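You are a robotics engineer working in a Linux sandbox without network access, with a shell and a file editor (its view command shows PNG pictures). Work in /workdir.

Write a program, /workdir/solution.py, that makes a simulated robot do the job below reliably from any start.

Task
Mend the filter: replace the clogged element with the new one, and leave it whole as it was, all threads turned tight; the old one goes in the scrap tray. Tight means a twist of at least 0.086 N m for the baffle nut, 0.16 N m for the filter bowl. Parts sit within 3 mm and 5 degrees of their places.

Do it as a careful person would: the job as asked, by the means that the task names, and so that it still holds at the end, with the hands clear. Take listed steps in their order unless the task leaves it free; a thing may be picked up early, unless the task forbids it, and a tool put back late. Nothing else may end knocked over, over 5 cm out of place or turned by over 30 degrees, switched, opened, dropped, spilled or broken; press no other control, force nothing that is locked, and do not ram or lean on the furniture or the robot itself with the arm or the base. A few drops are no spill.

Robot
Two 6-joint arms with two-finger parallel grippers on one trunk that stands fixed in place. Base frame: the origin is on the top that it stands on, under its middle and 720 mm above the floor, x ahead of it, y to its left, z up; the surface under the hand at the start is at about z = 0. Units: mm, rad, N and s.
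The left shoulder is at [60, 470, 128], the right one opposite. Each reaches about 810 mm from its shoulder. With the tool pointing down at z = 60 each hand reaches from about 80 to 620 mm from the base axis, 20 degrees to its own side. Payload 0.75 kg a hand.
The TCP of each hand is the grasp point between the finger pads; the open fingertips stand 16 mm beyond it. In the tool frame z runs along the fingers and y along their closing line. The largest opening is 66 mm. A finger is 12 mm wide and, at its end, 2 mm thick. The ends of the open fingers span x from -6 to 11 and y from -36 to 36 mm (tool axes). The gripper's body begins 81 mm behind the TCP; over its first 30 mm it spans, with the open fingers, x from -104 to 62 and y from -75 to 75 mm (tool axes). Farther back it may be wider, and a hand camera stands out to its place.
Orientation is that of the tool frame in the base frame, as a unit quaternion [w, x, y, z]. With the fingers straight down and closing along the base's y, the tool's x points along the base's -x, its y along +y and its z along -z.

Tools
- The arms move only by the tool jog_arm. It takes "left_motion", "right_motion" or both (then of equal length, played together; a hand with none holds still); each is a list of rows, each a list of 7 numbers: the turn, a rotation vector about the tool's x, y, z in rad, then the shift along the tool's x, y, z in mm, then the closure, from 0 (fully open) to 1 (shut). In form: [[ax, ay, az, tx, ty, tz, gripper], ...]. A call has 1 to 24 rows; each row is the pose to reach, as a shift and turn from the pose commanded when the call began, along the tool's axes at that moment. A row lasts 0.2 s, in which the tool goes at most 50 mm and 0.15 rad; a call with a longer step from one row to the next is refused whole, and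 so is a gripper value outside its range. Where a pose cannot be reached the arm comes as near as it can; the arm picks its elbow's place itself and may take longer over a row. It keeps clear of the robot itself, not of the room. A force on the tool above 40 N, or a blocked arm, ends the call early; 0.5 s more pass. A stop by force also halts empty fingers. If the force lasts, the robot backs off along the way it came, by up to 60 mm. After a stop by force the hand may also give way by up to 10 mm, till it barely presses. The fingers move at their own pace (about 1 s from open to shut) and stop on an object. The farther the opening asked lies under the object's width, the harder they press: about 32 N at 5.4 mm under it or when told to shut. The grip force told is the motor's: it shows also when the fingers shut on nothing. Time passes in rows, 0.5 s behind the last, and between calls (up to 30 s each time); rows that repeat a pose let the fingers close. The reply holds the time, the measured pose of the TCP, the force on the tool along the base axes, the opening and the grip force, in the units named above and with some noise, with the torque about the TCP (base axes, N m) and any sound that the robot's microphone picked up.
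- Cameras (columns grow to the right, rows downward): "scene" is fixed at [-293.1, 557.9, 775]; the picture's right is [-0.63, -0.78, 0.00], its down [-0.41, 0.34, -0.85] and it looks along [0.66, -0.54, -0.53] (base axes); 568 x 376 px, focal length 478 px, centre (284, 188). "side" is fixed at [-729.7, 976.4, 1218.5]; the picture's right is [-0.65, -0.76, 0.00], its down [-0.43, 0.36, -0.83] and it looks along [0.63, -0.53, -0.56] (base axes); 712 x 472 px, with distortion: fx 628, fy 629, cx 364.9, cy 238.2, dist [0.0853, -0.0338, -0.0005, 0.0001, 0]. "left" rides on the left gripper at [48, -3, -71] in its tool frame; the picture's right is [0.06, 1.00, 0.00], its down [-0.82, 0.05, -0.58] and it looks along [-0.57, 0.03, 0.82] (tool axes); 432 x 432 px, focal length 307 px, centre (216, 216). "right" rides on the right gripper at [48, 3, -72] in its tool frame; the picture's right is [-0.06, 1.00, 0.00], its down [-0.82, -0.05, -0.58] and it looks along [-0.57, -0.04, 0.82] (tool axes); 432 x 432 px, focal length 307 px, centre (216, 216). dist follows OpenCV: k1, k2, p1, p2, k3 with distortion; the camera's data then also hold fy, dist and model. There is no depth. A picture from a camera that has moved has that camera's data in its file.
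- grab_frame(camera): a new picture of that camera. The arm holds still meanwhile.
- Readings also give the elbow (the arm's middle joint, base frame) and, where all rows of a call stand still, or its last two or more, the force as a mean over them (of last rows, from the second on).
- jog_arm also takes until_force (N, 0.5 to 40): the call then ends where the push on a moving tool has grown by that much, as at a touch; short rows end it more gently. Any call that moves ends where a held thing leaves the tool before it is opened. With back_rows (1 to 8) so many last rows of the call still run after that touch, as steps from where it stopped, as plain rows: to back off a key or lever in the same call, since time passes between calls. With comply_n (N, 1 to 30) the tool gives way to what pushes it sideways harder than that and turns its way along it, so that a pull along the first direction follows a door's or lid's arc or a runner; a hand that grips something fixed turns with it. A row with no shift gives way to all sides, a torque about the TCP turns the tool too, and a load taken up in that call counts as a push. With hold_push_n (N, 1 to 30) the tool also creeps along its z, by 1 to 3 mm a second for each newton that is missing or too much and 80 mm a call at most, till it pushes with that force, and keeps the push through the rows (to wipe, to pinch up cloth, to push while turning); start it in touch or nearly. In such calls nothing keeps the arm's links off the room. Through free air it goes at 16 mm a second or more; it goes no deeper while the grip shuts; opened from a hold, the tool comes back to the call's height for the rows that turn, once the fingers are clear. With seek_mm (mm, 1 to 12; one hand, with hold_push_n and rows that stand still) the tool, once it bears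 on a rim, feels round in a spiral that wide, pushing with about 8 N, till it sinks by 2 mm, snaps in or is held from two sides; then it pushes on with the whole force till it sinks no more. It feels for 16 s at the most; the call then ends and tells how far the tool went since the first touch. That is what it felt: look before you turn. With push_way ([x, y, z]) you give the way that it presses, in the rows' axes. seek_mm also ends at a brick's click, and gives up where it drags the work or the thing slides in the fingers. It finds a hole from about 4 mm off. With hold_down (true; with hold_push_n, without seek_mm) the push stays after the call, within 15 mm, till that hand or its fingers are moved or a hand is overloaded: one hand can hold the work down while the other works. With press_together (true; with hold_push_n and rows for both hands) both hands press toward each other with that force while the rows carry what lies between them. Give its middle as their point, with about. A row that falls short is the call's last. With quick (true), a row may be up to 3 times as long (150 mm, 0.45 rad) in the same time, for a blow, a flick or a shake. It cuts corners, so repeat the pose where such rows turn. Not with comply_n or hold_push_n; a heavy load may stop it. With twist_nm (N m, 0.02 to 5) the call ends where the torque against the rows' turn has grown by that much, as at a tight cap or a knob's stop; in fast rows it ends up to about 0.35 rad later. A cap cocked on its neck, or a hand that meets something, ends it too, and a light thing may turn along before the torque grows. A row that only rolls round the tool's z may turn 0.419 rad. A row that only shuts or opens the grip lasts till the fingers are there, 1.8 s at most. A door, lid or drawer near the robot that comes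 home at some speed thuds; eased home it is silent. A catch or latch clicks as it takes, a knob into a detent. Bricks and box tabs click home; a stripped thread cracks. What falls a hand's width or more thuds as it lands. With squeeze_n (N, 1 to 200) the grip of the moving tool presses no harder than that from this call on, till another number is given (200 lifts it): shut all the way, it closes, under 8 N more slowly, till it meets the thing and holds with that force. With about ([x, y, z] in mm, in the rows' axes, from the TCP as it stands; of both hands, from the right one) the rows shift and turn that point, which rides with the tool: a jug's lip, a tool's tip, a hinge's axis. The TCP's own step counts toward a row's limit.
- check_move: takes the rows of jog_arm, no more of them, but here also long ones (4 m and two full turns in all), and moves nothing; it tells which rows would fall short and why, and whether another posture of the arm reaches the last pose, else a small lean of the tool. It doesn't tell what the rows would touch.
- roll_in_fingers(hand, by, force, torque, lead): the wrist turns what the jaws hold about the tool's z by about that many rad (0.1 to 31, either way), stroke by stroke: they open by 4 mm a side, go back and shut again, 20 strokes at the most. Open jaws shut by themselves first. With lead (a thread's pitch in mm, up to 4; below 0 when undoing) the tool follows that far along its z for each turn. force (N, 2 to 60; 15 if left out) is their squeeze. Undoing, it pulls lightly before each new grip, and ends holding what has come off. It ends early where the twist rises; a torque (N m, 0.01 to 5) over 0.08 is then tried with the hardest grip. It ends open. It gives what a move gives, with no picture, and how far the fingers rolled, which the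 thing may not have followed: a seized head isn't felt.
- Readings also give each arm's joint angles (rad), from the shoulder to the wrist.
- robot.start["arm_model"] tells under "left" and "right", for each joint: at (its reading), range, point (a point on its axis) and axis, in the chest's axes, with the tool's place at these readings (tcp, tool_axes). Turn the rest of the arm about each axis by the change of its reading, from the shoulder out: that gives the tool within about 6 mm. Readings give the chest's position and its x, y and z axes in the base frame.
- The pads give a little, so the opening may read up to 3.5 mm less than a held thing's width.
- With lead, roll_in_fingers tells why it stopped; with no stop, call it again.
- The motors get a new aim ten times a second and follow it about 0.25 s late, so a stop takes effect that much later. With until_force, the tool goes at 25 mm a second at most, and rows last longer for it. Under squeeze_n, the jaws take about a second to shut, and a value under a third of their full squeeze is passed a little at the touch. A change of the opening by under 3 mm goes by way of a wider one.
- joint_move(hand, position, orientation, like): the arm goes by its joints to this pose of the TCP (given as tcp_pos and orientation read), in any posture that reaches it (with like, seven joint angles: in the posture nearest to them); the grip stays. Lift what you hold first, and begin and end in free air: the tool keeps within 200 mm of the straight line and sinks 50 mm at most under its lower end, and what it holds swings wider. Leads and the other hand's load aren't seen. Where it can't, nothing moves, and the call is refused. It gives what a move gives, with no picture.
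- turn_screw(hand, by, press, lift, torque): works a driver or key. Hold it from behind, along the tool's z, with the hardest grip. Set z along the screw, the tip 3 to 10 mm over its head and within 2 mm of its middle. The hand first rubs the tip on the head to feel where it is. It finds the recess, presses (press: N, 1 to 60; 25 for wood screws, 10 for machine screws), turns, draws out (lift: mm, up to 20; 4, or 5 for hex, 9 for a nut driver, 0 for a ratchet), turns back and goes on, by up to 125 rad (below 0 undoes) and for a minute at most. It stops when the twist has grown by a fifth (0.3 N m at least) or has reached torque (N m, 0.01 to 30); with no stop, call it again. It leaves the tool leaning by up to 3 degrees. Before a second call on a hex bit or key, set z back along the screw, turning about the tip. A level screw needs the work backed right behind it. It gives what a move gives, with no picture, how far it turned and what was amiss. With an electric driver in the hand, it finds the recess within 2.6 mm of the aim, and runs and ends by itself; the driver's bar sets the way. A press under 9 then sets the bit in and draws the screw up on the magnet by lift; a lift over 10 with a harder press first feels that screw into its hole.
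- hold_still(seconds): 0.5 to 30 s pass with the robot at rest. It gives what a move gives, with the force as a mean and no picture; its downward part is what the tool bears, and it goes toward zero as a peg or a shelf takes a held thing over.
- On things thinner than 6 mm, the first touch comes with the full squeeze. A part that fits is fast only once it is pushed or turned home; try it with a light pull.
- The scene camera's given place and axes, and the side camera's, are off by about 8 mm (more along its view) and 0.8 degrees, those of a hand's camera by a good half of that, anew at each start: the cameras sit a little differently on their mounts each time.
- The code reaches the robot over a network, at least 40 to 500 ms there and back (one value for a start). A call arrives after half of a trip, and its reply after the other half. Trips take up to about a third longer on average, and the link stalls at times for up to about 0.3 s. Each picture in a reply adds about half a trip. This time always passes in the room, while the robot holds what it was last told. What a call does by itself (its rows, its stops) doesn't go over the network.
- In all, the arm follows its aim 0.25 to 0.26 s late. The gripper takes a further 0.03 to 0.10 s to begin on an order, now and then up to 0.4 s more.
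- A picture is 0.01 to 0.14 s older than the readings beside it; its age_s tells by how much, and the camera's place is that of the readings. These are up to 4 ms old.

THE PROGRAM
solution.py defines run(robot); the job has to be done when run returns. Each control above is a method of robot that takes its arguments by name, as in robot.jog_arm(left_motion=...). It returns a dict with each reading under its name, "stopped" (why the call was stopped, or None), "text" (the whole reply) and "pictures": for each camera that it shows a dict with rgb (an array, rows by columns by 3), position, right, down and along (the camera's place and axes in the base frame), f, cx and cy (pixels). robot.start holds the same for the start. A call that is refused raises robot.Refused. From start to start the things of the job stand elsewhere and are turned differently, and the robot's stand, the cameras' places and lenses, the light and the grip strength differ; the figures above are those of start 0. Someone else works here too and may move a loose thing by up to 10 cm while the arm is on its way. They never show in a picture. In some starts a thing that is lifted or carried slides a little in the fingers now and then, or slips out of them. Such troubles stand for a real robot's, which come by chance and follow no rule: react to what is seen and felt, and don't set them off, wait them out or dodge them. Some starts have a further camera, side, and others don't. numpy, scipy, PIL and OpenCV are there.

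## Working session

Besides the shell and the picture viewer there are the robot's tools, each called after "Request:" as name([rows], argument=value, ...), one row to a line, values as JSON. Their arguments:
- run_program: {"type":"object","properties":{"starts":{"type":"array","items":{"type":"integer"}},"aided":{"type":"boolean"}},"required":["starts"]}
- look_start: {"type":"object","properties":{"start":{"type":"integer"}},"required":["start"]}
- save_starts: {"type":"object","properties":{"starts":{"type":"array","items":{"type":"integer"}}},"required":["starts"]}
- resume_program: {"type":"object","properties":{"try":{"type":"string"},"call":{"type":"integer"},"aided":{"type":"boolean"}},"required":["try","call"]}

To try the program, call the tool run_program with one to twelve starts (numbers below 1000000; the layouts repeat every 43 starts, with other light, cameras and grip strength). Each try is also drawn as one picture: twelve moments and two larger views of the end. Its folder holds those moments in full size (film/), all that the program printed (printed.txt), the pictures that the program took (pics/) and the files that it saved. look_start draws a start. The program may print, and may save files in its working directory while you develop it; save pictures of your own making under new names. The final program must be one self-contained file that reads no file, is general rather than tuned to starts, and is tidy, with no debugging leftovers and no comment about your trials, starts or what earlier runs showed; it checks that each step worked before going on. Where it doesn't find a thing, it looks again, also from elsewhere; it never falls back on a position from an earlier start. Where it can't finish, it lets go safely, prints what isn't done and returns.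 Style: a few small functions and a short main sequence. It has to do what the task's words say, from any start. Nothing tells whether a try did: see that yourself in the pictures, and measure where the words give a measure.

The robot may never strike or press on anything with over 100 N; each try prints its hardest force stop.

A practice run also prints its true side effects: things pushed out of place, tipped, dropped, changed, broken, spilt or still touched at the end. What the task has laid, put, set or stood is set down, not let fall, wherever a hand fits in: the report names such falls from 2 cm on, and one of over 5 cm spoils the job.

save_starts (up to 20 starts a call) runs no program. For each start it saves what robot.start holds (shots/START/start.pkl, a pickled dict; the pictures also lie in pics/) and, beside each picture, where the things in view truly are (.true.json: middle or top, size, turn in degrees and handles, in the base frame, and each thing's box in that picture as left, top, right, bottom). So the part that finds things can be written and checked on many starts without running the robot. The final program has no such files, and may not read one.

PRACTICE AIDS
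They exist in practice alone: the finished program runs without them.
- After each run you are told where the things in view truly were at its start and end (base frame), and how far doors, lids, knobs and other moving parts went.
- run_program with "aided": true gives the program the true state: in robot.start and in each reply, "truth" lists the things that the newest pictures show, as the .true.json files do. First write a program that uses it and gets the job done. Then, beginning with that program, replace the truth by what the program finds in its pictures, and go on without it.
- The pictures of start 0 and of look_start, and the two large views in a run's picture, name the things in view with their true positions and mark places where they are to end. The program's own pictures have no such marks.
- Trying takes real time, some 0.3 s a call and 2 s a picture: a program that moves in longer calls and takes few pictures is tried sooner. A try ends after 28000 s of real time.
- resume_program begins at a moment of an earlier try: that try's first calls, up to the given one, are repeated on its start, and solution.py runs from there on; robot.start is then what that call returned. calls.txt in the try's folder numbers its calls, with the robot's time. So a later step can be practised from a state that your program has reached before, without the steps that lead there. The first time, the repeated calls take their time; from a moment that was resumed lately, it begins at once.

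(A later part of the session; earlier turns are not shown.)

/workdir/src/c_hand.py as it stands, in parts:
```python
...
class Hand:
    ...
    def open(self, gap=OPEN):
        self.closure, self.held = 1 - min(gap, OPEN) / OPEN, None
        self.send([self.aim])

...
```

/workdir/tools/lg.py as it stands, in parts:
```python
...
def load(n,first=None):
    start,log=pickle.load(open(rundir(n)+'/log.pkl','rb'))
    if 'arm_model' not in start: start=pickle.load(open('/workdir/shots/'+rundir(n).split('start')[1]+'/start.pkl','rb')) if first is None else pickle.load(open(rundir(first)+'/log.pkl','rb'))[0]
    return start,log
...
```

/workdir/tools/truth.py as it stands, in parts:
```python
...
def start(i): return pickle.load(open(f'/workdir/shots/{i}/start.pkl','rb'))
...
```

```bash
cd /workdir && cat src/c_hand.py
```

```text
# ---------------------------------------------------------------- the hand

OPEN = 66.0
MOST_LEAN = 0.8
ROLL = np.eye(6)[5]
ROLL_STIFFNESS = 12.0   # N m per rad
SMALLEST_STEP = np.array([0.6, 2.0, 1.0, 1.5, 1.0, 4.0]) / 1000


class Hand:
    """The right arm, moved in true coordinates: its joints' offsets and their slack are made up for."""

    def __init__(self, robot):
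        start = robot.start
        robot.hand = self #D
        self.robot = robot
        self.chain = Chain(start["arm_model"]["right"], np.array(start["chest position"]))
        self.shoulder = self.chain.points[0] * LEVEL
        self.offsets = np.zeros(6)
        self.read(start)
        self.aim = self.angles.copy()
        self.slack = np.zeros((2, 6))
        self.closure = 0.0
        self.held = None    # the pose of the held part in the tool frame
        self.mount = inverse(self.pose()) @ View(start["pictures"]["right"]).pose

    def read(self, reply):
        w, x, y, z = reply["right_orientation"]
        tool = frame(reply["right_tcp_pos"], Rotation.from_quat([x, y, z, w]).as_matrix())
        self.angles = self.chain.solve(tool, np.array(reply["right_joint angles"])[Chain.JOINTS])
        self.gap = reply["right_finger_gap"]
        self.force = np.array(reply["right_ft_force"])
        self.torque = np.array(reply["right_torque"])
        return reply

    def pose(self):
        return self.chain.pose(self.angles + self.offsets)

    def look(self):
        self.send([self.aim] * 2)
        return HandView(self.robot.grab_frame(camera="right")["pictures"]["right"], self)

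    def jog(self, rows, aim, **options):
        """Plays rows that end at this joint aim; tells whether a rise in the twist ended them early."""
        try:
            reply = self.read(self.robot.jog_arm(right_motion=[[*map(float, row), self.closure] for row in rows], **options))
        except self.robot.Refused as refusal:
            raise Trouble(str(refusal)) from refusal
        self.aim = self.angles + ROLL * self.twist() / ROLL_STIFFNESS if reply["stopped"] else aim
        if reply["stopped"] and 'torque grew' not in reply["stopped"]: state('STOP', self) #D
        extra(reply) #D
        if reply["stopped"] and "torque" not in reply["stopped"]:
            raise Trouble(reply["stopped"])
        return bool(reply["stopped"])

    def twist(self):
        """The torque that the tool puts on what it holds, in the direction that tightens."""
        return -self.torque @ self.pose()[:3, 2]

    def send(self, aims):
        """Plays one row for each of these joint aims."""
        start = inverse(self.chain.pose(self.aim))
        moves = [start @ self.chain.pose(aim) for aim in aims]
        self.jog([np.r_[rotvec(move), move[:3, 3]] for move in moves], aims[-1])

    def move(self, goal, pace=30.0, free=True):
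        """One straight move toward a pose, pace mm a row; in free air it notes how far each joint trailed."""
        here, target = self.pose(), self.angles_for(goal)
        if target is None:
            raise Trouble("a place is out of the arm's reach")
        spin = target[5] - self.angles[5]
        shift, turn = goal[:3, 3] - here[:3, 3], rotvec(inverse(here) @ goal @ frame(turn=-spin * UP))
        count = int(max(norm(shift) / pace, norm(turn + spin * UP) / 0.1)) + 1
        path = [self.angles]
        for share in np.arange(1, count + 1) / count:
            pose = frame(shift * share) @ here @ frame(turn=turn * share) @ frame(turn=spin * share * UP)
            path.append(self.chain.solve(pose, path[-1] + self.offsets) - self.offsets)
        lead, aims = self.aim - self.angles, []
        for step, angles in zip(np.diff(path, axis=0), path[1:]):
            side, driven = (step > 0).astype(int), abs(step) * count > SMALLEST_STEP
            lead = np.where(driven, self.slack[side, range(6)], np.clip(lead, *np.sort(self.slack, 0)))
            aims.append(angles + lead)
        aims = [(self.aim + aims[0]) / 2, *aims, aims[-1]]
        for first in range(0, len(aims), 24):
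            self.send(aims[first:first + 24])
        if free:
            self.slack[side[driven], driven] += 0.4 * np.clip(self.aim - self.angles - lead, -0.03, 0.03)[driven]

    def angles_for(self, goal):
        """The joint readings for a pose, or None if the arm can't take it with its wrist bent down."""
        guess = self.angles + self.offsets
        guess[5] += yaw_of(self.pose()) - yaw_of(goal)
        angles = self.chain.solve(goal, guess) - self.offsets
        angles[5] = wrapped(angles[5])
        reached = np.allclose(self.chain.pose(angles + self.offsets), goal, atol=0.01)
        return angles if reached and angles[4] > 0.1 and all((angles > self.chain.low) & (angles < self.chain.high)) else None

    def outward(self, place, wrist=0.0):
        """The heading of the hand over a place, with the wrist's roll at the given reading."""
        x, y, _ = place - self.shoulder
        return np.arctan2(y, x) - wrist - self.offsets[5]

    def over(self, place, wrist=0.0):
        """The tool pointing down at a place, leaning out about its closing line as far as its reach calls for."""
        lean = max(apart(place, self.shoulder) - 505, 0) / 240 / max(np.cos(wrist), 0.01)
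        return downward(place, self.outward(place, wrist)) @ frame(turn=(0, -min(lean, MOST_LEAN), 0))

    def holding(self, foot, yaw):
        """The tool's pose that stands the held part upright with its foot at this place."""
        return frame(foot, yaw * UP) @ inverse(self.held)

    def settle(self, goal, within, level, tip=np.zeros(3)):
        """Moves till a point of the tool is where goal has it: within so many mm sideways, and level in height."""
        slack = self.slack.copy()
        for ease in np.linspace(1, 2, 12):
            off = carry(self.pose(), tip) - carry(goal, tip)
            lean = norm((self.pose() - goal)[:3, 2])
            if max(norm(off[:2]) / within, abs(off[2]) / level, lean / 0.025) < ease:
                self.robot.settles.append(round((ease - 1) * 11)) #D
                return
            self.move(goal, 8)
        self.robot.settles.append(99) #D
        self.slack = slack

    def roll(self, by, rate=0.3, sink=0.0, **options):
        """Rolls the tool about its axis, rate rad a row, advancing by sink mm; tells whether it stiffened."""
        count = int(abs(by) / rate) + 1
        for first in range(0, count, 24):
            rows = np.outer(np.arange(1, min(24, count - first) + 1) / count, (0, 0, by, 0, 0, sink))
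            end = self.chain.pose(self.aim) @ frame(rows[-1, 3:], rows[-1, :3])
            if self.jog(rows, self.chain.solve(end, self.aim + ROLL * rows[-1, 2]), **options):
                return True
        return False

    def relax(self):
        """Takes all push out of the arm, but leaves the twist."""
        self.send([np.where(ROLL, self.aim, self.angles + self.slack.mean(0))])

    def open(self, gap=OPEN):
        self.closure, self.held = 1 - min(gap, OPEN) / OPEN, None
        self.send([self.aim])

    def shut(self):
        self.closure = 1.0
        self.send([self.aim])


def see_fingers(hand, views):
    """Corrects the camera's mount by the fingers' outline; gives a function for any mount's misfit to it."""
    fingers = copy(views[0])
    fingers.pose, fingers.hidden = hand.mount, 0 * fingers.hidden
    image = np.mean([view.grey for view in views], 0)
    tool, matches, share = fit_pose(fingers, finger_edges, np.eye(4), [6] * 3 + [0.01] * 3, image, (40, 30, 16, 8, 4, 2))
    print('fingers', round(share, 2)) #D
    if share < 0.6:
        raise Trouble("the fingers were not made out in the hand's pictures")
    hand.mount = inverse(tool) @ hand.mount
    return partial(misfit, fingers, matches)


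def calibrate(hand, sights, fingers):
    """Fits the joints' offsets, the camera's mount and the stand's pose to sights of the stand and the fingers."""
    seen = sights[0][0].pose @ sights[0][1]
    stand, mount = frame(seen[:3, 3] * LEVEL, rotvec(seen) * UP), hand.mount
    spread = np.r_[0.02, 0.025, 0.025, 0.08, 0.05, 0.1, [5] * 3, [0.02] * 3, 80, 80, 0.3, 0.2]

    def unpack(x):
        x = x * spread
        return x[:6], frame(x[6:9], x[9:12]) @ mount, stand @ frame(x[12:15], x[15] * UP)

    def residuals(x):
        offsets, camera, place = unpack(x)
        parts = [x, robust(fingers(camera), 0.5)]
        for view, sight in sights:
            error = inverse(place) @ hand.chain.pose(view.angles + offsets) @ camera @ sight
            off = np.r_[(carry(error, 90 * UP) - 90 * UP) / (0.15, 0.15, 0.3), rotvec(error) / 0.0015]
            parts.append(3 * robust(off, 3 * max(1, norm(sight[:3, 3]) / 290) ** 2))
        return np.concatenate(parts)

    result = least_squares(residuals, np.r_[hand.offsets / spread[:6], np.zeros(10)])
    hand.offsets, hand.mount, stand = unpack(result.x)
    print('calib', len(sights), np.degrees(hand.offsets), hand.mount[:3, 3], stand[:3, 3], np.degrees(rotvec(stand))[2].round(2), result.fun[-6 * len(sights):].reshape(-1, 6).std(0), result.fun[16:-6 * len(sights)].std().round(2)) #D
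    return stand


def sight(view, guess, doubt):
    """The stand's pose in the camera's frame, or None if it isn't seen well within doubt rad of the guess."""
    if guess is None or not view.shows(carry(guess, SCREWS)).any():
        return None
    spread = np.r_[3, 3, 6, [doubt / 4] * 3]
    fits = [fit_pose(view, stand_edges, guess, spread, view.grey, (6, 4, 2, 2), search) for search in (False, True)]
    for pose, matches, share in sorted(fits, key=lambda fit: -fit[2]):
        if share > 0.75 and len(matches[0]) > 100 and norm(rotvec(inverse(guess) @ pose)) < doubt:
            return inverse(view.pose) @ pose
    return None


def survey(hand, near):
    """Pictures of the stand from all sides, and the sights of it in them."""
    views, sights = [], []
    for yaw, back, height in ((0.6, 50, 230), (-0.5, 35, 185), (0.3, 45, 185), (1.1, 30, 185),
                              (1.9, 45, 185), (2.7, 35, 185), (1.2, 70, 200)):
        hand.move(downward(near - back * heading(yaw) + height * UP, yaw))
        views.append(view := hand.look())
        if (seen := sight(view, spot_stand(view, near), 0.3)) is not None:
            sights.append((view, seen))
            near = carry(view.pose @ seen, 40 * UP) * LEVEL
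    return views, sights
```

```bash
cd /workdir && cat src/d_parts.py
```

```text
# ---------------------------------------------------------------- the parts

@dataclass(frozen=True)
class Thing:
    name: str
    radius: float
    height: float


@dataclass(frozen=True)
class Part(Thing):
    drums: tuple        # radius, bottom and top of each section whose outline shows
    bore: tuple         # radius and height of the hole in its top
    shade: object       # a function of red, green and blue that is high on it
    mark: tuple         # height, inner and outer radius of the ring to search for
    rests: tuple        # the tilts at which it lies when it has fallen over
    width: float        # between the fingers
    hold: float         # height of the TCP over its foot
    seat: float         # height of its foot on the filter when it is home
    lip: float          # ... where it first meets the neck or stem that guides it
    mouth: float        # ... where it rests before it is turned
    pitch: float = 0.0
    twist: float = 0.0  # N m at which it counts as tight


TRAY_FLOOR = 4.0
TRAY = Thing("scrap tray", 75, 20)
BOWL = Part("filter bowl", 29, 93, drums=((29.15, 0, 18), (6.05, 82.6, 86.6), (3.6, 86.6, 93.1)), bore=(),
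            shade=lambda r, g, b: np.minimum(250 * abs(b - r) / (b + r + 10), 90), mark=(10, 22, 30), rests=(1.6,),
            width=53, hold=50, seat=42, lip=53, mouth=46, pitch=2.0, twist=0.16)
NUT = Part("baffle nut", 19, 16, drums=((19, 0, 3.3), (13.5, 3.3, 16.3)), bore=(3.2, 16.3),
           shade=lambda r, g, b: -(r + g + b) / 3, mark=(5, 0, 19), rests=(1.97, np.pi),
           width=26.5, hold=22.5, seat=93.6, lip=103, mouth=100, pitch=1.0, twist=0.086)
NEW = Part("new element", 16, 40, drums=((16.2, 0, 39.6),), bore=(4.3, 38.4),
           shade=lambda r, g, b: (r + g + b) / 3, mark=(40, 5, 16), rests=(np.pi / 2,),
           width=31, hold=25, seat=53.6, lip=103, mouth=53.6)
OLD = replace(NEW, name="clogged element", bore=(), shade=lambda r, g, b: 300 * (g - b) / (g + b + 20), mark=(35, 0, 17))


def outline(part, eye):
    """The edges of a part as seen from eye, in the part's own frame."""
    facing, away = np.arctan2(eye[1], eye[0]), norm(eye[:2])
    inside = 0 if part is NEW else -1
    edges = []
    for radius, bottom, top in part.drums:
        half, count = np.arccos(min(radius / away, 1)), int(4 + 0.4 * radius)
        drum = [line(radius * out + bottom * UP, radius * out + top * UP, int((top - bottom) / 5) + 1, inside * out)
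                for out in heading(facing + half * np.array([-1, 1])) if half]
        for height, face_seen in ((bottom, eye[2] < bottom), (top, eye[2] > top)):
            if face_seen:
                drum.append(arc(height * UP, radius, 3 * count, inside, facing + np.pi, 2 * (np.pi - half)))
                drum.append(arc(height * UP, radius, count if half and part.bore else 0, 0, facing, 2 * half))
            elif half:
                drum.append(arc(height * UP, radius, 2 * count, inside, facing, 2 * half))
        drum = np.vstack(drum)
        rays = eye + (drum[:, :3] - eye) * (1 + np.arange(-95, 95)[:, None, None] / norm(eye))
        for other, low, high in set(part.drums) - {(radius, bottom, top)}:
            clear = ((norm(rays[..., :2], axis=2) > other + 0.3) | (rays[..., 2] < low - 0.3) | (rays[..., 2] > high + 0.3)).all(0)
            drum, rays = drum[clear], rays[:, clear]
        edges.append(drum)
    if part.bore and eye[2] > 0.4 * away:
        edges.append(arc(part.bore[1] * UP, part.bore[0], 24, inside or 1))
    return np.vstack(edges)


def upright(pose):
    return pose[2, 2] > 0.9


def grounded(part, pose):
    """The pose, raised or lowered till the part touches the table."""
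    lowest = min(carry(pose, end * UP)[2] - radius * norm(pose[:2, 2]) for radius, *ends in part.drums for end in ends)
    return frame(-lowest * UP) @ pose


def balanced(view):
    """Red, green and blue with the colour cast and the light's strength taken out."""
    tints = view.rgb / (view.grey[..., None] + 1)
    cast = np.median(tints[np.ptp(tints, axis=2) <= max(0.4, np.percentile(np.ptp(tints, axis=2), 10))], 0)
    return np.moveaxis(view.rgb * 130 / np.percentile(view.grey, 60) / cast, 2, 0)


TABLE = (np.array([280.0, -180.0, 0.0]), 340)   # middle and half width of the part of the table that is searched


def level_grid(centre, half, step, height):
    steps = np.arange(-half, half + step / 2, step)
    return np.dstack(np.meshgrid(centre[0] + steps, centre[1] + steps, [height], indexing="ij"))


def candidates(view, part, mark, near, half):
    """Places within half mm of near with this mark in the part's shade over them, the likeliest first."""
    height, inner, outer = mark
    plane = level_grid(near, half + 40, 1.5, near[2] + height)
    shade = part.shade(*balanced(view))
    plan = np.where(view.shows(plane), sample(shade, view.pixels(plane), 0), np.median(shade[view.hidden == 0])).astype(np.float32)
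    size = int(outer / 1.5) + 4
    radii = 1.5 * np.hypot(*np.mgrid[-size:size + 1, -size:size + 1])
    ring = ((radii >= inner) & (radii <= outer)).astype(np.float32)
    likeness = np.pad(cv2.matchTemplate(plan, ring, cv2.TM_CCOEFF_NORMED), size)
    contrast = np.pad(cv2.matchTemplate(plan, ring, cv2.TM_CCOEFF), size) / (ring.var() * ring.size)
    peaks = (likeness == ndimage.maximum_filter(likeness, 15)) & (likeness > 0.5) & (contrast > 12)
    return plane[peaks][np.argsort(-likeness[peaks])[:4]] - height * UP


STANDING = (4, 4, 1.5, 0.004, 0.004, 1e-4)
LYING = (2, 4, 4, 0.2, 0.03, 1e-4)
ON_FILTER = (0.4, 0.4, 4, 0.01, 0.01, 1e-4)
GRIPPED = (1.5, 0.4, 0.3, 0.004, 0.004, 1e-4)
ASKEW = (3, 3, 4, 0.06, 0.06, 1e-4)


def fit_part(view, part, guesses, least, spread=None):
    """The part's best pose near any of the guesses, or None if less than this share of its outline is borne out."""
    image, best = part.shade(*balanced(view)), (0, None)
    top = (0, np.eye(4)) #D
    FITS.append((getattr(view, 'call', 0), part.name, guesses, least, spread)) #D
    for guess in guesses:
        pivot = (part.hold - 10 if upright(guess) else part.drums[0][2] / 2) * UP
        loose = spread or (STANDING if abs(guess[2, 2]) > 0.9 else LYING)
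        pose, matches, share = fit_pose(view, lambda eye: outline(part, eye + pivot) - np.r_[pivot, np.zeros(6)],
                                        guess @ frame(pivot), np.array(loose), image, search=True)
        pose = pose @ frame(-pivot)
        score = len(matches[0]) / len(outline(part, carry(inverse(pose), view.pose[:3, 3])))
        if share > least and score > best[0]:
            best = (score, pose)
            top = (share, pose) #D
        elif best[1] is None and share > top[0]: top = (share, pose) #D
    print('      fit', FITS[-1][0], part.name, round(top[0], 2), top[1][:3, 3], np.degrees(top[1][:2, 2]), top[1][2, 2].round(2)) #D
    return best[1]


FITS = [] #D
def spot_standing(part, view, near, half):
    """Poses within half mm of near in which a picture shows the part standing."""
    for place in candidates(view, part, part.mark, near, half):
        if (pose := fit_part(view, part, [frame(place)], 0.7)) is not None:
            yield pose


def spot_fallen(part, view, near, half):
    """Poses within half mm of near in which a picture shows the part, standing or lying in any way."""
    standing = candidates(view, part, part.mark, near, half)
    radius, _, length = part.drums[0]
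    for place in candidates(view, part, (radius, 0, 18), near, half):
        guesses = [frame(foot) for foot in standing if norm(foot - place) < 50]
        guesses += [grounded(part, frame(place, yaw * UP) @ frame(turn=(0, tilt, 0)) @ frame(-length / 2 * UP))
                    for tilt in part.rests for yaw in np.arange(0, 6 * np.sin(tilt) + 0.3, 0.63)]
        if (pose := fit_part(view, part, guesses, 0.7)) is not None:
            yield pose
    yield from spot_standing(part, view, near, half)


def patch(view, mask, near, half, height, radius):
    """The middle, on the table, of the largest patch of a mask at this height, and the share of a disc it fills."""
    plane = level_grid(near, half + radius, 3, height)
    marked = sample(mask, view.pixels(plane), 0) * view.shows(plane)
    peak = plane.reshape(-1, 3)[ndimage.gaussian_filter(marked, radius / 5).argmax()]
    marked *= norm(plane - peak, axis=2) < 1.6 * radius
    return np.tensordot(marked, plane, 2) / max(marked.sum(), 1) * (1, 1, 0), 9 * marked.sum() / (np.pi * radius ** 2)


def spot_tray(view, near, half):
    """The pose of the red scrap tray, if the picture shows it."""
    red, green, blue = balanced(view)
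    middle, share = patch(view, (red > 1.7 * green + 8) & (green < 1.5 * blue + 8), near, half, 10, 70)
    return [frame(middle)] if share > 0.25 else []


def spot_collar(view, near, half):
    """Where the filter stands, by its bowl's blue collar, or None."""
    red, green, blue = balanced(view)
    middle, share = patch(view, (blue > 1.7 * red + 15) & (blue > 1.3 * green + 8), near, half, 50, 30)
    return middle if share > 0.1 else None


def bare(view, grid):
    """Which of these places on the table the picture shows empty."""
    colours = balanced(view)
    grey = colours.mean(0)
    plain = (ndimage.gaussian_gradient_magnitude(grey, 1.5) < 3) & (np.ptp(colours, axis=0) < 14) & (abs(grey - 115) < 45)
    return (sample(plain, view.pixels(grid), 0) > 0.5) & view.shows(grid)



def clutter(views, grid):
    """Which of these places on the table are taken, and which were not seen."""
    seen = sum(view.shows(grid) for view in views)
    return ndimage.binary_opening(sum(bare(view, grid) for view in views) < 0.4 * seen), ~ndimage.binary_erosion(seen)
```

```bash
cd /workdir && cat src/e_skills.py
```

```text
# ---------------------------------------------------------------- finding things

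CLEAR = 128.0   # height at which a carried part's foot passes over everything
STROKE = 2.85   # the wrist rolls from minus this to plus this
MOST_SWING = 0.45
TRUNK = np.zeros(3)
GRID = level_grid(*TABLE, 5, 0)
GRIPPER = np.array([(x, y, z) for x, z in ((-104, -81), (-60, -81), (30, -55), (70, -55)) for y in (-25, 0, 25)])


@dataclass
class Bench:
    """The hand, and where the things of the job were last seen."""
    hand: Hand
    stand: np.ndarray
    views: list
    taken: np.ndarray
    unseen: np.ndarray
    places: dict
    fallen: set

    def posts(self):
        """The known things, as upright cylinders: foot, radius and height."""
        return [(TRUNK, 52, 55), (TRUNK, 35, 500), (self.stand, 72, 9), (self.stand, 46, 53), (self.stand, 16, 112),
                *((pose[:3, 3], thing.radius, thing.height) for thing, pose in self.places.items())]

    def elbow_room(self):
        """How far each place on the grid is from any large thing that is not part of the job."""
        known = np.any([apart(GRID, foot) < 1.25 * radius for foot, radius, _ in self.posts()], 0)
        blobs, _ = ndimage.label(self.taken & ~known)
        return distance_from((blobs > 0) & (np.bincount(blobs.ravel())[blobs] > 200))


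def distance_from(mask):
    return 5 * ndimage.distance_transform_edt(~mask)


def on_grid(values, points):
    return sample(values, np.atleast_2d(points - GRID[0, 0])[:, 1::-1] / 5, np.inf)


def travel(hand, goal, height):
    """Up, across at this height or above, and down to a pose."""
    here = hand.pose()
    if norm((goal - here)[:2, 3]) > 10:
        if here[2, 3] < height - 5:
            hand.move(frame((height - here[2, 3]) * UP) @ here, 15)
        if goal[2, 3] < height - 5:
            hand.move(frame((height - goal[2, 3]) * UP) @ goal)
    hand.move(goal)


def look_at(hand, place, height=160, back=30, wrist=0.0):
    goal = hand.over(place, wrist) @ frame((back, 0, -height))
    travel(hand, frame((height - goal[2, 3]) * UP) @ goal, 160)
    return hand.look()


def look_around(hand, place):
    """Pictures of a place's surroundings, from several sides."""
    reach = apart(place, hand.shoulder)
    for wrist in (0, 0.6, -0.6) if reach > 400 else (-1.3, 1.3, 2.8):
        yield look_at(hand, place, 200, 70, wrist)


def sweep(hand):
    """Pictures of all the table within the arm's reach."""
    for reach, bearings in ((220, (0.1, 1.1)), (410, (1.2, 0.7, 0.2)), (560, (0.85, 1.1, 1.35))):
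        for bearing in bearings:
            yield look_at(hand, hand.shoulder + reach * heading(bearing), 250)


def find_stand(hand):
    pictures = hand.robot.start["pictures"]
    for view in chain((View(pictures[name]) for name in ("scene", "side") if name in pictures), sweep(hand)):
        near = spot_collar(view, *TABLE)
        if near is not None:
            views, sights = survey(hand, near)
            if len(sights) >= 3:
                return views, sights
    raise Trouble("the filter was not found")


def set_up(hand):
    """Finds the filter, calibrates the arm on it and looks over the table."""
    views, sights = find_stand(hand)
    fingers = see_fingers(hand, views)
    stand = calibrate(hand, sights, fingers)
    views = [*sweep(hand), *views]
    for doubt in (0.1, 0.04, 0.015):
        sights = [(view, seen) for view in views[::-1] if (seen := sight(view.follow(hand), stand, doubt)) is not None]
        if len(sights) < 3:
            raise Trouble("the arm could not be calibrated on the stand")
        stand = calibrate(hand, sights, fingers)
    views = [view.follow(hand) for view in views]
    bench = Bench(hand, stand[:3, 3], views, *clutter(views, GRID), {}, set())
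    for thing in (TRAY, NEW):
        find(bench, thing)
    return bench


def confirm(bench, spot, pose):
    """Looks at where a thing seems to be; gives the pose in which it is then seen, or None."""
    for _ in range(3):
        place = pose[:3, 3] * LEVEL
        view = look_at(bench.hand, place, 160 if on_grid(bench.elbow_room(), place) > 10 else 260)
        pose = next(iter(spot(view, place, 130)), None)
        if pose is None or apart(pose[:3, 3], place) < 25:
            return pose
    return None


def find(bench, thing):
    """A thing's pose: where it was before, near there, or else anywhere in reach."""
    spot = spot_tray if thing is TRAY else partial(spot_fallen if thing in bench.fallen else spot_standing, thing)
    known = [bench.places[thing]] if thing in bench.places else []
    views = chain(look_around(bench.hand, known[0][:3, 3] * LEVEL) if known else bench.views, sweep(bench.hand))
    for hint in chain(known, (pose for view in views for pose in spot(view, view.point(view.centre * (1, 0.7), 0), 280))):
        if (pose := confirm(bench, spot, hint)) is not None:
            bench.places[thing] = pose
            print('found', thing.name, pose[:3, 3], pose[:3, 2]) #D
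            return pose
    raise Trouble(f"the {thing.name} was not found")


def free_spot(bench, room=1):
    """A bare place on the table near the stand, with so many times the upright hand's room around it."""
    reach = apart(GRID, bench.hand.shoulder)
    margins = [distance_from(bench.taken) - 45, distance_from(bench.unseen) - 20, bench.elbow_room() - 125 * room,
               reach - 170 - 30 * room, 535 - 30 * room - reach]
    margins += [apart(GRID, foot) - radius - room * min(30 + height, 110) for foot, radius, height in bench.posts()]
    score = np.minimum(np.min(margins, 0), 35) - 0.05 * apart(GRID, bench.stand)
    print('spot', GRID.reshape(-1, 3)[score.argmax()], np.array([m.ravel()[score.argmax()] for m in margins]).round()) #D
    return GRID.reshape(-1, 3)[score.argmax()]


def roomy_wrist(bench, part, tool_at, wrists=np.linspace(-STROKE, STROKE, 39)):
    """The wrist's roll for which the tool's pose at a part keeps the open hand clearest of all else."""
    room = bench.elbow_room()
    shape = np.vstack([GRIPPER, *(finger_points(part.width + 24, side, 97) for side in (-1, 1))])
    posts = [post for post in bench.posts() if apart(post[0], tool_at(0)[:3, 3]) > 25]

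    def crowding(wrist):
        tool = tool_at(wrist)
        if bench.hand.angles_for(tool) is None:
            return np.inf
        body = carry(tool, shape)
        gaps = [np.maximum(apart(body, foot) - radius, body[:, 2] - height) for foot, radius, height in posts]
        gaps.append(on_grid(room, body))
        awkward = 5 * abs(wrist + (STROKE if part.pitch else 0)) + (norm(tool[:2, 2]) / 0.35) ** 10
        return np.sum(np.maximum(20 - np.min(gaps, 1), 0) ** 2) + awkward

    wrist = min(wrists, key=crowding) #D
    print('wrist', round(wrist, 2), np.round([crowding(wrist), crowding(0)])) #D
    return min(wrists, key=crowding)


# ---------------------------------------------------------------- handling

def in_hand(hand, part):
    """Looks at the held part, which may have slid or swung; gives the height of its foot."""
    if abs(hand.gap - part.width) > 4:
        raise Trouble(f"the {part.name} is not in the hand")
    view = hand.look()
    spread = (max(0.4, 0.012 * part.height), 0.4, 6, 0.0006 * part.height, 0.0006 * part.height, 1e-4)
    pose = fit_part(view, part, [view.tool @ hand.held], 0.55, spread)
    if pose is None:
        swung = [view.tool @ frame(10 * UP, (0, swing, 0)) @ frame((slide * part.height - 10) * UP) @ hand.held
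                 for swing in np.linspace(-0.6, 0.6, 9) for slide in (0, 0.1, 0.2, 0.3, 0.4)]
        pose = fit_part(view, part, swung, 0.45, spread)
    hand.robot.tell(part.name) #D
    if pose is None:
        raise Trouble(f"the {part.name} was not made out in the hand")
    hand.held = inverse(view.tool) @ pose
    print(f'[{hand.robot.n}] held', part.name, hand.held[:3, 3], np.degrees(hand.held[:2, 2]), hand.gap) #D
    return pose[2, 3]


def lower(hand, goal, step):
    """Lowers the tool toward a pose, and a little past it, till it bears on something."""
    free = [] #D
    lags = [0.0]
    for height in np.arange(hand.pose()[2, 3] - goal[2, 3] - step, -8 - step, -step):
        hand.move(frame(height * UP) @ goal, free=False)
        lags.append(hand.pose()[2, 3] - goal[2, 3] - height)
        lag = lags[-1] - np.clip(np.median(lags), 0, 2.5)
        free.append(f'{lag:.0f}/{hand.force[2]:.0f}') #D
        if lag > 5.5 or hand.force[2] > (8 if lag > 2.5 else 24):
            break
    state(f'   lowered {height:.1f} {" ".join(free)}', hand, goal[:3, 3]) #D


def lift(hand, by, pace=10):
    hand.move(frame(by * UP) @ hand.pose(), pace, free=False)


def release(hand, part):
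    hand.relax()
    hand.open(part.width + 20)
    hand.move(hand.pose() @ frame((part.hold - part.height - 30) * UP), 10)
    hand.open()


def reach_for(hand, part, pose, tool_at):
    """Grips a part on the table, after a look from close by; gives its pose, or None if it has been moved."""
    above = tool_at(pose) @ frame((part.hold - part.height - 35) * UP)
    hand.open(part.width + 24)
    travel(hand, above, 160)
    hand.settle(above, 1.5, 3)
    if (pose := fit_part(hand.look(), part, [pose], 0.5)) is not None:
        hand.settle(tool_at(pose), 0.8, 1.2)
        hand.shut()
        state('picked', hand, pose[:3, 3]) #D
        hand.held = inverse(hand.pose()) @ pose
        hand.held[1, 3] = 0
    return pose


def stand_up(bench, part):
    """Turns a fallen part toward upright by leaning the hand; first it must lie across the arm, with room around."""
    hand, pose = bench.hand, bench.places.pop(part)
    spot, middle = free_spot(bench, 2), part.height / 2 * UP
    across = hand.outward(carry(pose, middle)) - np.arctan2(pose[1, 2], pose[0, 2]) if pose[2, 2] > -0.9 else np.pi / 2
    ready = apart(carry(pose, middle), spot) < 70 and abs(np.cos(across)) < 0.45
    by_tray = apart(carry(pose, middle), bench.places[TRAY][:3, 3]) < TRAY.radius + 45

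    def tool_at(pose, wrist):
        place = np.maximum(carry(pose, middle) + 8 * by_tray * UP, (-np.inf, -np.inf, 21))
        return hand.over(place) @ frame(turn=wrist * UP) @ frame(turn=(0, 0.66 * ready, 0))

    wrists = wrapped(across + np.array([0] if ready else [0, np.pi]))
    wrist = roomy_wrist(bench, part, partial(tool_at, pose), wrists)
    bench.places[part] = pose
    if reach_for(hand, part, pose, partial(tool_at, wrist=wrist)) is None:
        return
    if hand.gap < 10:
        raise Trouble(f"the fallen {part.name} could not be gripped")
    tool = hand.over(spot, np.copysign(np.pi / 2, wrist)) @ frame(turn=(0, -0.78 * ready, 0))
    goal = grounded(part, tool @ hand.held) @ inverse(hand.held)
    lift(hand, 40)
    travel(hand, frame(40 * UP) @ goal, 0 if ready else CLEAR + 50)
    hand.settle(frame(12 * UP) @ goal, 3, 3)
    lower(hand, goal, 2)
    bench.places[part] = goal @ hand.held
    release(hand, part)


def pick(bench, part):
    """Takes a part from the table, standing it up first if it has fallen over."""
    hand = bench.hand

    def tool_at(pose, wrist):
        return hand.over(carry(pose, part.hold * UP), wrist)

    for _ in range(8):
        pose = find(bench, part)
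        if not upright(pose):
            stand_up(bench, part)
            continue
        wrist = roomy_wrist(bench, part, partial(tool_at, pose))
        pose = frame(pose[:3, 3], hand.outward(pose[:3, 3], wrist) * UP)
        if reach_for(hand, part, pose, partial(tool_at, wrist=wrist)) is not None:
            break
    if hand.held is None or abs(hand.gap - part.width) > 4:
        raise Trouble(f"the {part.name} could not be gripped")
    if (pose := fit_part(hand.look(), part, [hand.pose() @ hand.held], 0.4, GRIPPED)) is not None:
        hand.held = inverse(hand.pose()) @ pose
    print('first', hand.held[:3, 3], np.degrees(hand.held[:2, 2])) #D
    del bench.places[part]
    lift(hand, 20, 6)


def set_down(bench, part, place):
    hand = bench.hand

    def tool_at(wrist):
        return hand.holding(place, hand.outward(place, wrist))

    wrist = roomy_wrist(bench, part, tool_at)
    travel(hand, frame((20 + 0.2 * part.height) * UP) @ tool_at(wrist), CLEAR + hand.held[2, 3])
    with suppress(Trouble):
        in_hand(hand, part)
    hand.settle(frame(11 * UP) @ tool_at(wrist), 2, 3)
    lower(hand, tool_at(wrist), 2)
    if in_hand(hand, part) > place[2] + 6:
        raise Trouble(f"something is in the way of the {part.name}")
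    release(hand, part)
    bench.places[part] = frame(place)


def offer(bench, part, wrist):
    """Lowers the held part onto the filter till it rests there."""
    hand, yaw = bench.hand, bench.hand.outward(bench.stand, wrist)
    above = hand.holding(bench.stand + (CLEAR + 0.2 * part.height - 6) * UP, yaw)
    travel(hand, above, above[2, 3])
    for attempt in range(10):
        aim = bench.stand + 0.6 * np.sqrt(attempt) * heading(2.4 * attempt)
        foot = in_hand(hand, part)
        if norm(hand.held[:2, 2]) > MOST_SWING:
            raise Trouble(f"the {part.name} hangs askew in the hand")
        hand.settle(hand.holding(aim + foot * UP, yaw), 1.5, 4, hand.held[:3, 3])
        hand.settle(hand.holding(aim + (part.lip + 8) * UP, yaw), 0.9, 2.5, hand.held[:3, 3])
        in_hand(hand, part)
        lower(hand, hand.holding(aim + part.mouth * UP, yaw), 1.5 if part.pitch else 2.5)
        if in_hand(hand, part) < part.mouth + min(0.7 * (part.lip - part.mouth), 4.5):
            return
        hand.move(hand.holding(aim + (part.lip + 10) * UP, yaw), 6, free=False)
    raise Trouble(f"the {part.name} would not go onto the filter")


def on_filter(bench, part):
    """Looks at the filter from close above; gives the part's pose on the stand, or None if it isn't there."""
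    hand = bench.hand
    above = downward(bench.stand + max(part.mouth + part.height + 30, 140) * UP, hand.outward(bench.stand, 0))
    travel(hand, above, 170)
    hand.settle(above, 1.5, 3)
    view = hand.look()
    guesses = [frame(bench.stand + foot * UP) for foot in np.arange(part.seat, part.lip + 12, 7)]
    pose = fit_part(view, part, guesses[:1], 0.5, ON_FILTER)
    if pose is None:
        pose = fit_part(view, part, guesses, 0.6, ASKEW)
    hand.robot.tell(part.name) #D
    return None if pose is None else frame(-bench.stand) @ pose


def grip(bench, part, foot, wrist):
    """Grips, or grips anew, a part that sits on the filter with its foot at this height."""
    hand = bench.hand
    goal = downward(bench.stand + (foot + part.hold) * UP, hand.outward(bench.stand, wrist))
    for shift in (0, 2, -2):
        hand.relax()
        hand.open(part.width + 18)
        hand.roll(wrist - hand.aim[5])
        hand.settle(frame(shift * UP) @ goal, 0.9, 1.5)
        hand.shut()
        state('grip', hand, goal[:3, 3]) #D
        if abs(hand.gap - part.width) < 3:
            hand.held = inverse(downward(part.hold * UP, 0))
            return
    raise Trouble(f"the {part.name} could not be gripped on the filter")


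def comes_along(hand):
    """Pulls lightly; tells whether the gripped part rose with the hand."""
    start = hand.pose()
    for height in (4, 7, 10, 13):
        hand.move(frame(height * UP) @ start, 3, free=False)
        rise, pull = hand.pose()[2, 3] - start[2, 3], -hand.force[2]
        state('pull', hand, start[:3, 3]) #D
        if rise > (4 if pull < 12 else 7):
            return True
        if height - rise > (2.5 if pull > 17 else 7):
            break
    return False


def take_off(bench, part):
    """Takes a part off the filter, turning it off its thread if it has one."""
    hand, rise = bench.hand, part.pitch * STROKE / np.pi
    pose = on_filter(bench, part)
    foot = part.seat if pose is None or pose[2, 3] < part.seat + 2 else pose[2, 3]
    loose = max(foot, part.mouth)
    for _ in range(12):
        grip(bench, part, min(foot, loose), STROKE if part.pitch else 0)
        if part.pitch:
            hand.roll(-2 * STROKE, sink=-rise)
        foot += rise
        if foot > part.mouth - 0.2 and comes_along(hand):
            hand.move(downward(bench.stand + (CLEAR + part.hold) * UP, yaw_of(hand.pose())), 10, free=False)
            in_hand(hand, part)
            return
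    raise Trouble(f"the {part.name} did not come off")


def tighten(hand, torque):
    """Twists on in small steps; tells whether the torque was reached."""
    twists = [0, 0]
    while np.median(twists[-3:]) < torque and len(twists) < 30 and hand.aim[5] < STROKE + 0.15:
        hand.roll(0.012)
        twists.append(hand.twist())
    print('twists', round(torque, 2), np.array(twists)) #D
    return np.median(twists[-3:]) >= torque


def stroke(hand, part):
    """Turns the gripped part down its thread as far as the wrist goes; tells whether it stiffened on the way."""
    return hand.roll(STROKE - hand.aim[5], 0.08, part.pitch * STROKE / np.pi, twist_nm=1.2 * part.twist)


def start_thread(bench, part):
    """Sets the held part on its thread and gives it a first turn; begins anew where it jams or doesn't catch."""
    hand = bench.hand
    for _ in range(5):
        offer(bench, part, -STROKE)
        if norm(hand.held[:2, 2]) > 0.06 or norm(hand.held[:3, 3] - part.hold * UP) > 4:
            grip(bench, part, part.mouth, -STROKE)
            lower(hand, hand.pose(), 1.5)
        jammed = stroke(hand, part)
        state('first stroke', hand, bench.stand) #D
        if jammed:
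            hand.roll(-STROKE - 0.15 - hand.aim[5])
        if not comes_along(hand):
            return
    raise Trouble(f"the thread of the {part.name} did not catch")


def screw_on(bench, part):
    hand, sink = bench.hand, part.pitch * STROKE / np.pi
    start_thread(bench, part)
    drag = [0.05]
    for foot in np.arange(part.mouth - sink, part.seat - 5 * sink, -sink):
        grip(bench, part, max(foot, part.seat), -STROKE)
        if not stroke(hand, part):
            drag.append(hand.twist())
        elif state('stopped', hand, bench.stand): pass #D
        elif tighten(hand, min(np.median(drag), 0.15) + 2 * part.twist):
            release(hand, part)
            return check_home(bench, part)
    raise Trouble(f"the {part.name} did not come tight")


def slide_on(bench, part):
    offer(bench, part, 0)
    release(bench.hand, part)
    check_home(bench, part)


def check_home(bench, part):
    pose = on_filter(bench, part)
    if pose is None or norm(pose[:3, 3] - part.seat * UP) > 2.8:
        raise Trouble(f"the {part.name} is not home")


def put_aside(bench, part):
    set_down(bench, part, free_spot(bench))


def in_tray(bench, part):
    return apart(carry(find(bench, part), part.height / 2 * UP), find(bench, TRAY)[:3, 3]) < 65


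def scrap(bench, part):
    set_down(bench, part, carry(bench.places[TRAY], TRAY_FLOOR * UP))
    if not in_tray(bench, part):
        raise Trouble(f"the {part.name} is not in the tray")


# ---------------------------------------------------------------- the job

def let_go(bench, part):
    """Frees the hand after a mishap; a part that it still carries is first set down."""
    hand = bench.hand
    bench.fallen.add(part)
    bench.places.setdefault(part, frame(hand.pose()[:3, 3] * LEVEL))
    if hand.held is not None and hand.gap > 10:
        foot = (hand.pose() @ hand.held)[:3, 3]
        if foot[2] > (part.lip if apart(foot, bench.stand) < 15 else 12):
            with suppress(Trouble):
                return put_aside(bench, part)
    with suppress(Trouble):
        release(hand, part)


def left_on_filter(bench, part):
    """Whether a part that got out of hand is both seen and felt on the filter."""
    if (pose := on_filter(bench, part)) is None:
        return False
    with suppress(Trouble):
        grip(bench, part, max(pose[2, 3], part.seat), 0)
    felt = bench.hand.held is not None
    release(bench.hand, part)
    return felt


def transfer(bench, part, put):
    """Takes a part from wherever it is and puts it in its place; after a mishap it looks for it and begins anew."""
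    for tries_left in reversed(range(5)):
        try:
            if part in bench.fallen and left_on_filter(bench, part):
                del bench.places[part]
            if part is OLD and part in bench.places and in_tray(bench, part):
                return
            (pick if part in bench.places else take_off)(bench, part)
            put(bench, part)
            return
        except Trouble as trouble:
            print('AGAIN', bench.hand.robot.n, trouble) #D
            let_go(bench, part)
            if not tries_left:
                raise


STEPS = ((BOWL, put_aside, "take the bowl off"),
         (NUT, put_aside, "take the baffle nut off"),
         (OLD, scrap, "put the clogged element in the scrap tray"),
         (NEW, slide_on, "fit the new element"),
         (NUT, screw_on, "screw the baffle nut tight"),
         (BOWL, screw_on, "screw the bowl tight"))


def run(robot):
    hand, steps = Hand(robot), list(STEPS)
    try:
        bench = set_up(hand)
        while steps:
            transfer(bench, *steps[0][:2])
            steps.pop(0)
        print("The filter is mended.")
    except Trouble as trouble:
        print(f"Stopped: {trouble}. Not done: {', '.join(step[2] for step in steps)}.")
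    with suppress(Trouble):
        hand.open()
        lift(hand, 40)
```

```bash
cd /workdir && cat src/dev.py tools/mk.sh tools/full.py tools/drop.py tools/ed.py tools/s.sh tools/h.sh; ls tools runs shots
```

```text
import pickle, time, base64
np.set_printoptions(suppress=True, linewidth=200, precision=2)
class Spy:
    def __init__(s, robot):
        s._r = robot; s.start = robot.start; s.Refused = robot.Refused; s.log = []; s.n = 0; s.truth = robot.start.get('truth'); s.hand = None; s.settles = []
    def __getattr__(s, name):
        f = getattr(s._r, name)
        def call(**k):
            s.n += 1
            h = s.hand
            st = None if h is None else pickle.loads(pickle.dumps({a: b for a, b in h.__dict__.items() if isinstance(b, (np.ndarray, float, int, bool))}))
            o = f(**k)
            if o.get('truth'): s.truth = o['truth']
            s.log.append((s.n, name, k, o, st))
            return o
        return call
    def tell(s, *names):
        for t in s.truth or []:
            if t['name'] in [n.replace('new ','') for n in names] and 'centre' in t: print('      TRUE', t['name'], t['centre'], 'yaw', t['yaw'], 'tilt', t['tilt'], t['foot_top_z'])
def state(tag, hand, ref=None):
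    p = hand.pose(); o = hand.robot.log[-1][3] if hand.robot.log else {}
    print(f'[{hand.robot.n}] {tag}', (p[:3, 3] - (0 if ref is None else ref)).round(1), 'tilt', np.degrees(p[:2, 2]).round(1), 'roll', round(hand.angles[5], 3), 'gap', hand.gap, 'F', hand.force, 'T', hand.torque, 'lead', ((hand.aim - hand.angles) * 1000).round(), (o.get('stopped') or '')[:130], o.get('t'))
def extra(o):
    L = [l for l in o['text'].split('\n') if l and not l.startswith(('left_', 'right_', 'chest', 't:', 'right joints allow')) and 'torque grew' not in l]
    if L: print('      EXTRA', o['t'], L)
def dump(hand, **k):
    d = {a: b for a, b in hand.__dict__.items() if a not in ('robot', 'chain')}
    pickle.dump((d, hand.chain.__dict__, k), open(f'state_{hand.robot.n}.pkl', 'wb')); print('STATE', hand.robot.n)
def restore(robot):
    d, c, k = pickle.loads(base64.b64decode(STATE))
    hand = Hand.__new__(Hand); hand.__dict__.update(d); hand.chain = Chain.__new__(Chain); hand.chain.__dict__.update(c); hand.robot = robot; robot.hand = hand
    return hand, k
main = run
def run(robot):
    spy = Spy(robot)
    try: main(spy)
    finally: print(spy.settles); print(' '*3000); pickle.dump((robot.start, spy.log), open('log.pkl', 'wb')); pickle.dump(FITS, open('fits.pkl', 'wb'))
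#!/bin/bash
# mk.sh experiment.py [state.pkl]
cd /workdir; cat src/[a-z]_*.py src/dev.py $1 > solution.py
[ -n "$2" ] && echo "STATE='$(base64 -w0 $2)'" >> solution.py
python3 -c "import solution"

def dropper(put, lean, height):
    done = []
    def f(bench, part):
        if done: return put(bench, part)
        done.append(1); hand = bench.hand
        rnd = np.random.default_rng(int(abs(bench.stand[0]) * 1000) + int(part.height))
        spot = free_spot(bench)
        goal = hand.over(spot + (height + part.hold) * UP, rnd.choice([-1, 1]) * rnd.uniform(0.8, 2.0)) @ frame(turn=(0, -lean, 0))
        while hand.angles_for(goal) is None or hand.angles_for(goal)[4] < 0.5: goal = hand.over(spot + (height + part.hold) * UP, rnd.uniform(-2, 2)) @ frame(turn=(0, -lean * rnd.uniform(.85, 1), 0))
        travel(hand, goal, CLEAR + part.hold + 20)
        hand.open(); hand.shut()
        raise Trouble('TEST DROP')
    return f
STEPS = ((BOWL, dropper(put_aside, 0.9, 25), 'a'), (NUT, dropper(put_aside, 1.35, 80), 'b'), (OLD, dropper(scrap, 1.0, 25), 'c'), (NEW, dropper(slide_on, 1.0, 25), 'd'))
_find = find
def find(bench, thing):
    try: return _find(bench, thing)
    finally: bench.hand.robot.tell(thing.name)
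B,C,D,S,A='src/b_view.py','src/c_hand.py','src/d_parts.py','src/e_skills.py','src/a_geom.py'
def sub(f,a,b):
    s=open(f).read(); assert s.count(a)==1,(f,a,s.count(a)); open(f,'w').write(s.replace(a,b))
def between(f,a,z,b):
    s=open(f).read(); i=s.index(a); j=s.index(z,i) if z else len(s); open(f,'w').write(s[:i]+b+s[j:])
#!/bin/bash
# s.sh runnumber [context]
cd /workdir; for d in runs/$(printf %03d $1)_*; do echo "== $d"; grep -v '^ *$' $d/printed.txt > /tmp/pp.txt; grep -E 'EXTRA|STOP|mended|AGAIN' /tmp/pp.txt | cut -c1-230 | head -${3:-8}; grep -E -B${2:-4} 'Stopped:|Error' /tmp/pp.txt | cut -c1-200; done
#!/bin/bash
cd /workdir; for d in runs/$(printf %03d $1)_*; do echo ${d#*start}; grep -E 'held|first \[' $d/printed.txt | sed 's/[][]/ /g' | awk '{ if ($1=="first") printf "| "; else printf "%s%.0f ", substr($4,1,1), $7 } END {print ""}'; done | paste - -
runs:
004_start0
005_start0
006_start0
007_start0
008_start0
009_start0
010_start0
011_start0
012_start0
013_start0
014_start0
015_start1
015_start23
015_start5
016_start1
016_start16
016_start23
016_start5
017_start10
017_start12
017_start2
017_start23
017_start3
017_start40
017_start5
017_start7
018_start11
018_start13
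018_start14
018_start2
018_start3
018_start4
018_start5
018_start6
018_start8
018_start9
019_start15
019_start17
019_start18
019_start19
019_start20
019_start21
019_start22
019_start24
019_start25
019_start26
019_start27
019_start3
020_start3
021_start15
021_start17
021_start18
021_start19
021_start20
021_start21
021_start22
021_start24
021_start25
021_start26
021_start27
021_start28
022_start21
023_start21
024_start28
024_start29
024_start30
024_start31
024_start32
024_start33
024_start34
024_start35
024_start36
024_start37
024_start38
024_start39
025_start30
025_start36
026_start39
027_start41
027_start42
027_start44
027_start45

shots:
0
1
10
11
12
13
14
15
16
17
18
19
2
20
21
22
23
24
25
26
27
28
29
3
30
31
32
33
34
35
36
37
38
39
4
40
41
42
43
46
47
48
49
5
50
51
52
53
54
55
56
57
58
59
6
60
61
62
63
64
7
8
9

tools:
an1.py
ba.py
cal.py
cal2.py
cam.py
drop.py
ed.py
full.py
h.sh
kin.py
lg.py
maps.py
mk.sh
mont.py
moves.py
p.sh
refit.py
s.sh
truth.py
```

```bash
cd /workdir && python3 -c "
import pickle,glob,os,numpy as np
np.set_printoptions(precision=2,suppress=True,linewidth=200)
for s in sorted(int(os.path.basename(p)) for p in glob.glob('shots/*')):
    d=pickle.load(open(f'shots/{s}/start.pkl','rb'))
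    if s>=40 or s<4: print(s, np.round(d['left_tcp_pos']), np.array(d['left_orientation']), np.round(d['right_tcp_pos']), np.array(d['right_orientation']), list(d['pictures']), d['chest position'])
"
```

```text
0 [397. 471. 282.] [-0. -0.  1. -0.] [ 334. -404.  286.] [-0.01 -0.    1.   -0.  ] ['scene', 'right', 'left', 'side'] [-0.0, -0.1, 128.0]
1 [397. 470. 280.] [-0.  0.  1.  0.] [ 329. -258.  286.] [-0.01 -0.    1.   -0.  ] ['scene', 'right', 'left', 'side'] [0.1, 0.1, 127.9]
2 [396. 471. 282.] [-0.01  0.    1.    0.  ] [ 361. -314.  287.] [-0. -0.  1. -0.] ['scene', 'right', 'left', 'side'] [0.0, 0.1, 128.0]
3 [300. 471. 327.] [-0.  0.  1.  0.] [ 316. -275.  317.] [-0.  0.  1. -0.] ['scene', 'right', 'left', 'side'] [-0.1, -0.1, 128.0]
40 [300. 470. 326.] [-0. -0.  1.  0.] [ 322. -369.  316.] [-0.  0.  1. -0.] ['scene', 'right', 'left', 'side'] [0.0, -0.1, 127.9]
41 [300. 470. 326.] [-0.  0.  1.  0.] [ 301. -470.  326.] [-0.  0.  1.  0.] ['scene', 'right', 'left', 'side'] [-0.0, -0.1, 127.9]
42 [300. 470. 326.] [-0.  0.  1.  0.] [ 323. -465.  350.] [-0. -0.  1. -0.] ['scene', 'right', 'left', 'side'] [0.2, 0.1, 127.9]
43 [300. 470. 326.] [-0. -0.  1. -0.] [ 362. -470.  319.] [-0.01 -0.    1.   -0.  ] ['scene', 'right', 'left', 'side'] [-0.1, -0.1, 127.9]
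46 [300. 471. 328.] [-0.  0.  1.  0.] [ 280. -218.  330.] [-0. -0.  1. -0.] ['scene', 'right', 'left', 'side'] [-0.0, -0.1, 127.8]
47 [301. 470. 327.] [-0.  0.  1.  0.] [ 300. -470.  326.] [-0.  0.  1. -0.] ['scene', 'right', 'left', 'side'] [0.0, -0.0, 127.9]
48 [300. 471. 326.] [-0.  0.  1.  0.] [ 300. -470.  326.] [-0.  0.  1.  0.] ['scene', 'right', 'left', 'side'] [0.2, -0.1, 128.1]
49 [301. 471. 326.] [-0.  0.  1.  0.] [ 300. -470.  326.] [-0.  0.  1.  0.] ['scene', 'right', 'left', 'side'] [-0.1, 0.1, 128.1]
50 [300. 471. 326.] [-0.  0.  1.  0.] [ 300. -470.  326.] [-0. -0.  1. -0.] ['scene', 'right', 'left', 'side'] [0.1, 0.0, 128.1]
51 [300. 470. 326.] [-0. -0.  1.  0.] [ 314. -352.  315.] [-0.  0.  1. -0.] ['scene', 'right', 'left', 'side'] [0.0, -0.0, 127.9]
52 [397. 470. 283.] [-0.  0.  1.  0.] [ 319. -325.  286.] [-0. -0.  1. -0.] ['scene', 'right', 'left', 'side'] [0.0, 0.1, 127.8]
53 [301. 470. 326.] [-0.  0.  1.  0.] [ 300. -470.  327.] [-0.  0.  1. -0.] ['scene', 'right', 'left', 'side'] [-0.0, -0.1, 128.2]
54 [301. 470. 326.] [-0.  0.  1.  0.] [ 254. -333.  371.] [-0. -0.  1. -0.] ['scene', 'right', 'left', 'side'] [0.3, 0.1, 128.1]
55 [300. 470. 327.] [-0. -0.  1.  0.] [ 283. -214.  331.] [-0. -0.  1. -0.] ['scene', 'right', 'left', 'side'] [0.1, 0.0, 127.9]
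56 [397. 470. 305.] [-0.  0.  1.  0.] [ 341. -331.  309.] [-0. -0.  1. -0.] ['scene', 'right', 'left', 'side'] [-0.3, 0.0, 128.1]
57 [397. 470. 282.] [-0.01  0.    1.    0.  ] [ 387. -427.  286.] [-0.  0.  1. -0.] ['scene', 'right', 'left', 'side'] [-0.0, 0.0, 128.1]
58 [300. 470. 326.] [-0.  0.  1.  0.] [ 281. -310.  349.] [-0. -0.  1. -0.] ['scene', 'right', 'left', 'side'] [-0.1, 0.1, 127.9]
59 [300. 470. 326.] [-0.  0.  1.  0.] [ 300. -470.  326.] [-0.  0.  1.  0.] ['scene', 'right', 'left', 'side'] [-0.1, 0.0, 127.9]
60 [397. 470. 283.] [-0.01  0.    1.    0.  ] [ 334. -458.  287.] [-0. -0.  1.  0.] ['scene', 'right', 'left', 'side'] [-0.2, -0.0, 127.8]
61 [301. 470. 326.] [-0.  0.  1.  0.] [ 300. -470.  326.] [-0.  0.  1.  0.] ['scene', 'right', 'left', 'side'] [0.3, -0.1, 128.1]
62 [301. 470. 326.] [-0.  0.  1.  0.] [ 300. -470.  326.] [-0.  0.  1. -0.] ['scene', 'right', 'left', 'side'] [0.0, 0.1, 128.0]
63 [397. 470. 282.] [-0.  0.  1.  0.] [ 364. -328.  286.] [-0. -0.  1. -0.] ['scene', 'right', 'left', 'side'] [-0.1, 0.1, 128.0]
64 [301. 470. 326.] [-0.  0.  1.  0.] [ 300. -470.  326.] [-0. -0.  1. -0.] ['scene', 'right', 'left', 'side'] [0.0, 0.1, 128.0]
```

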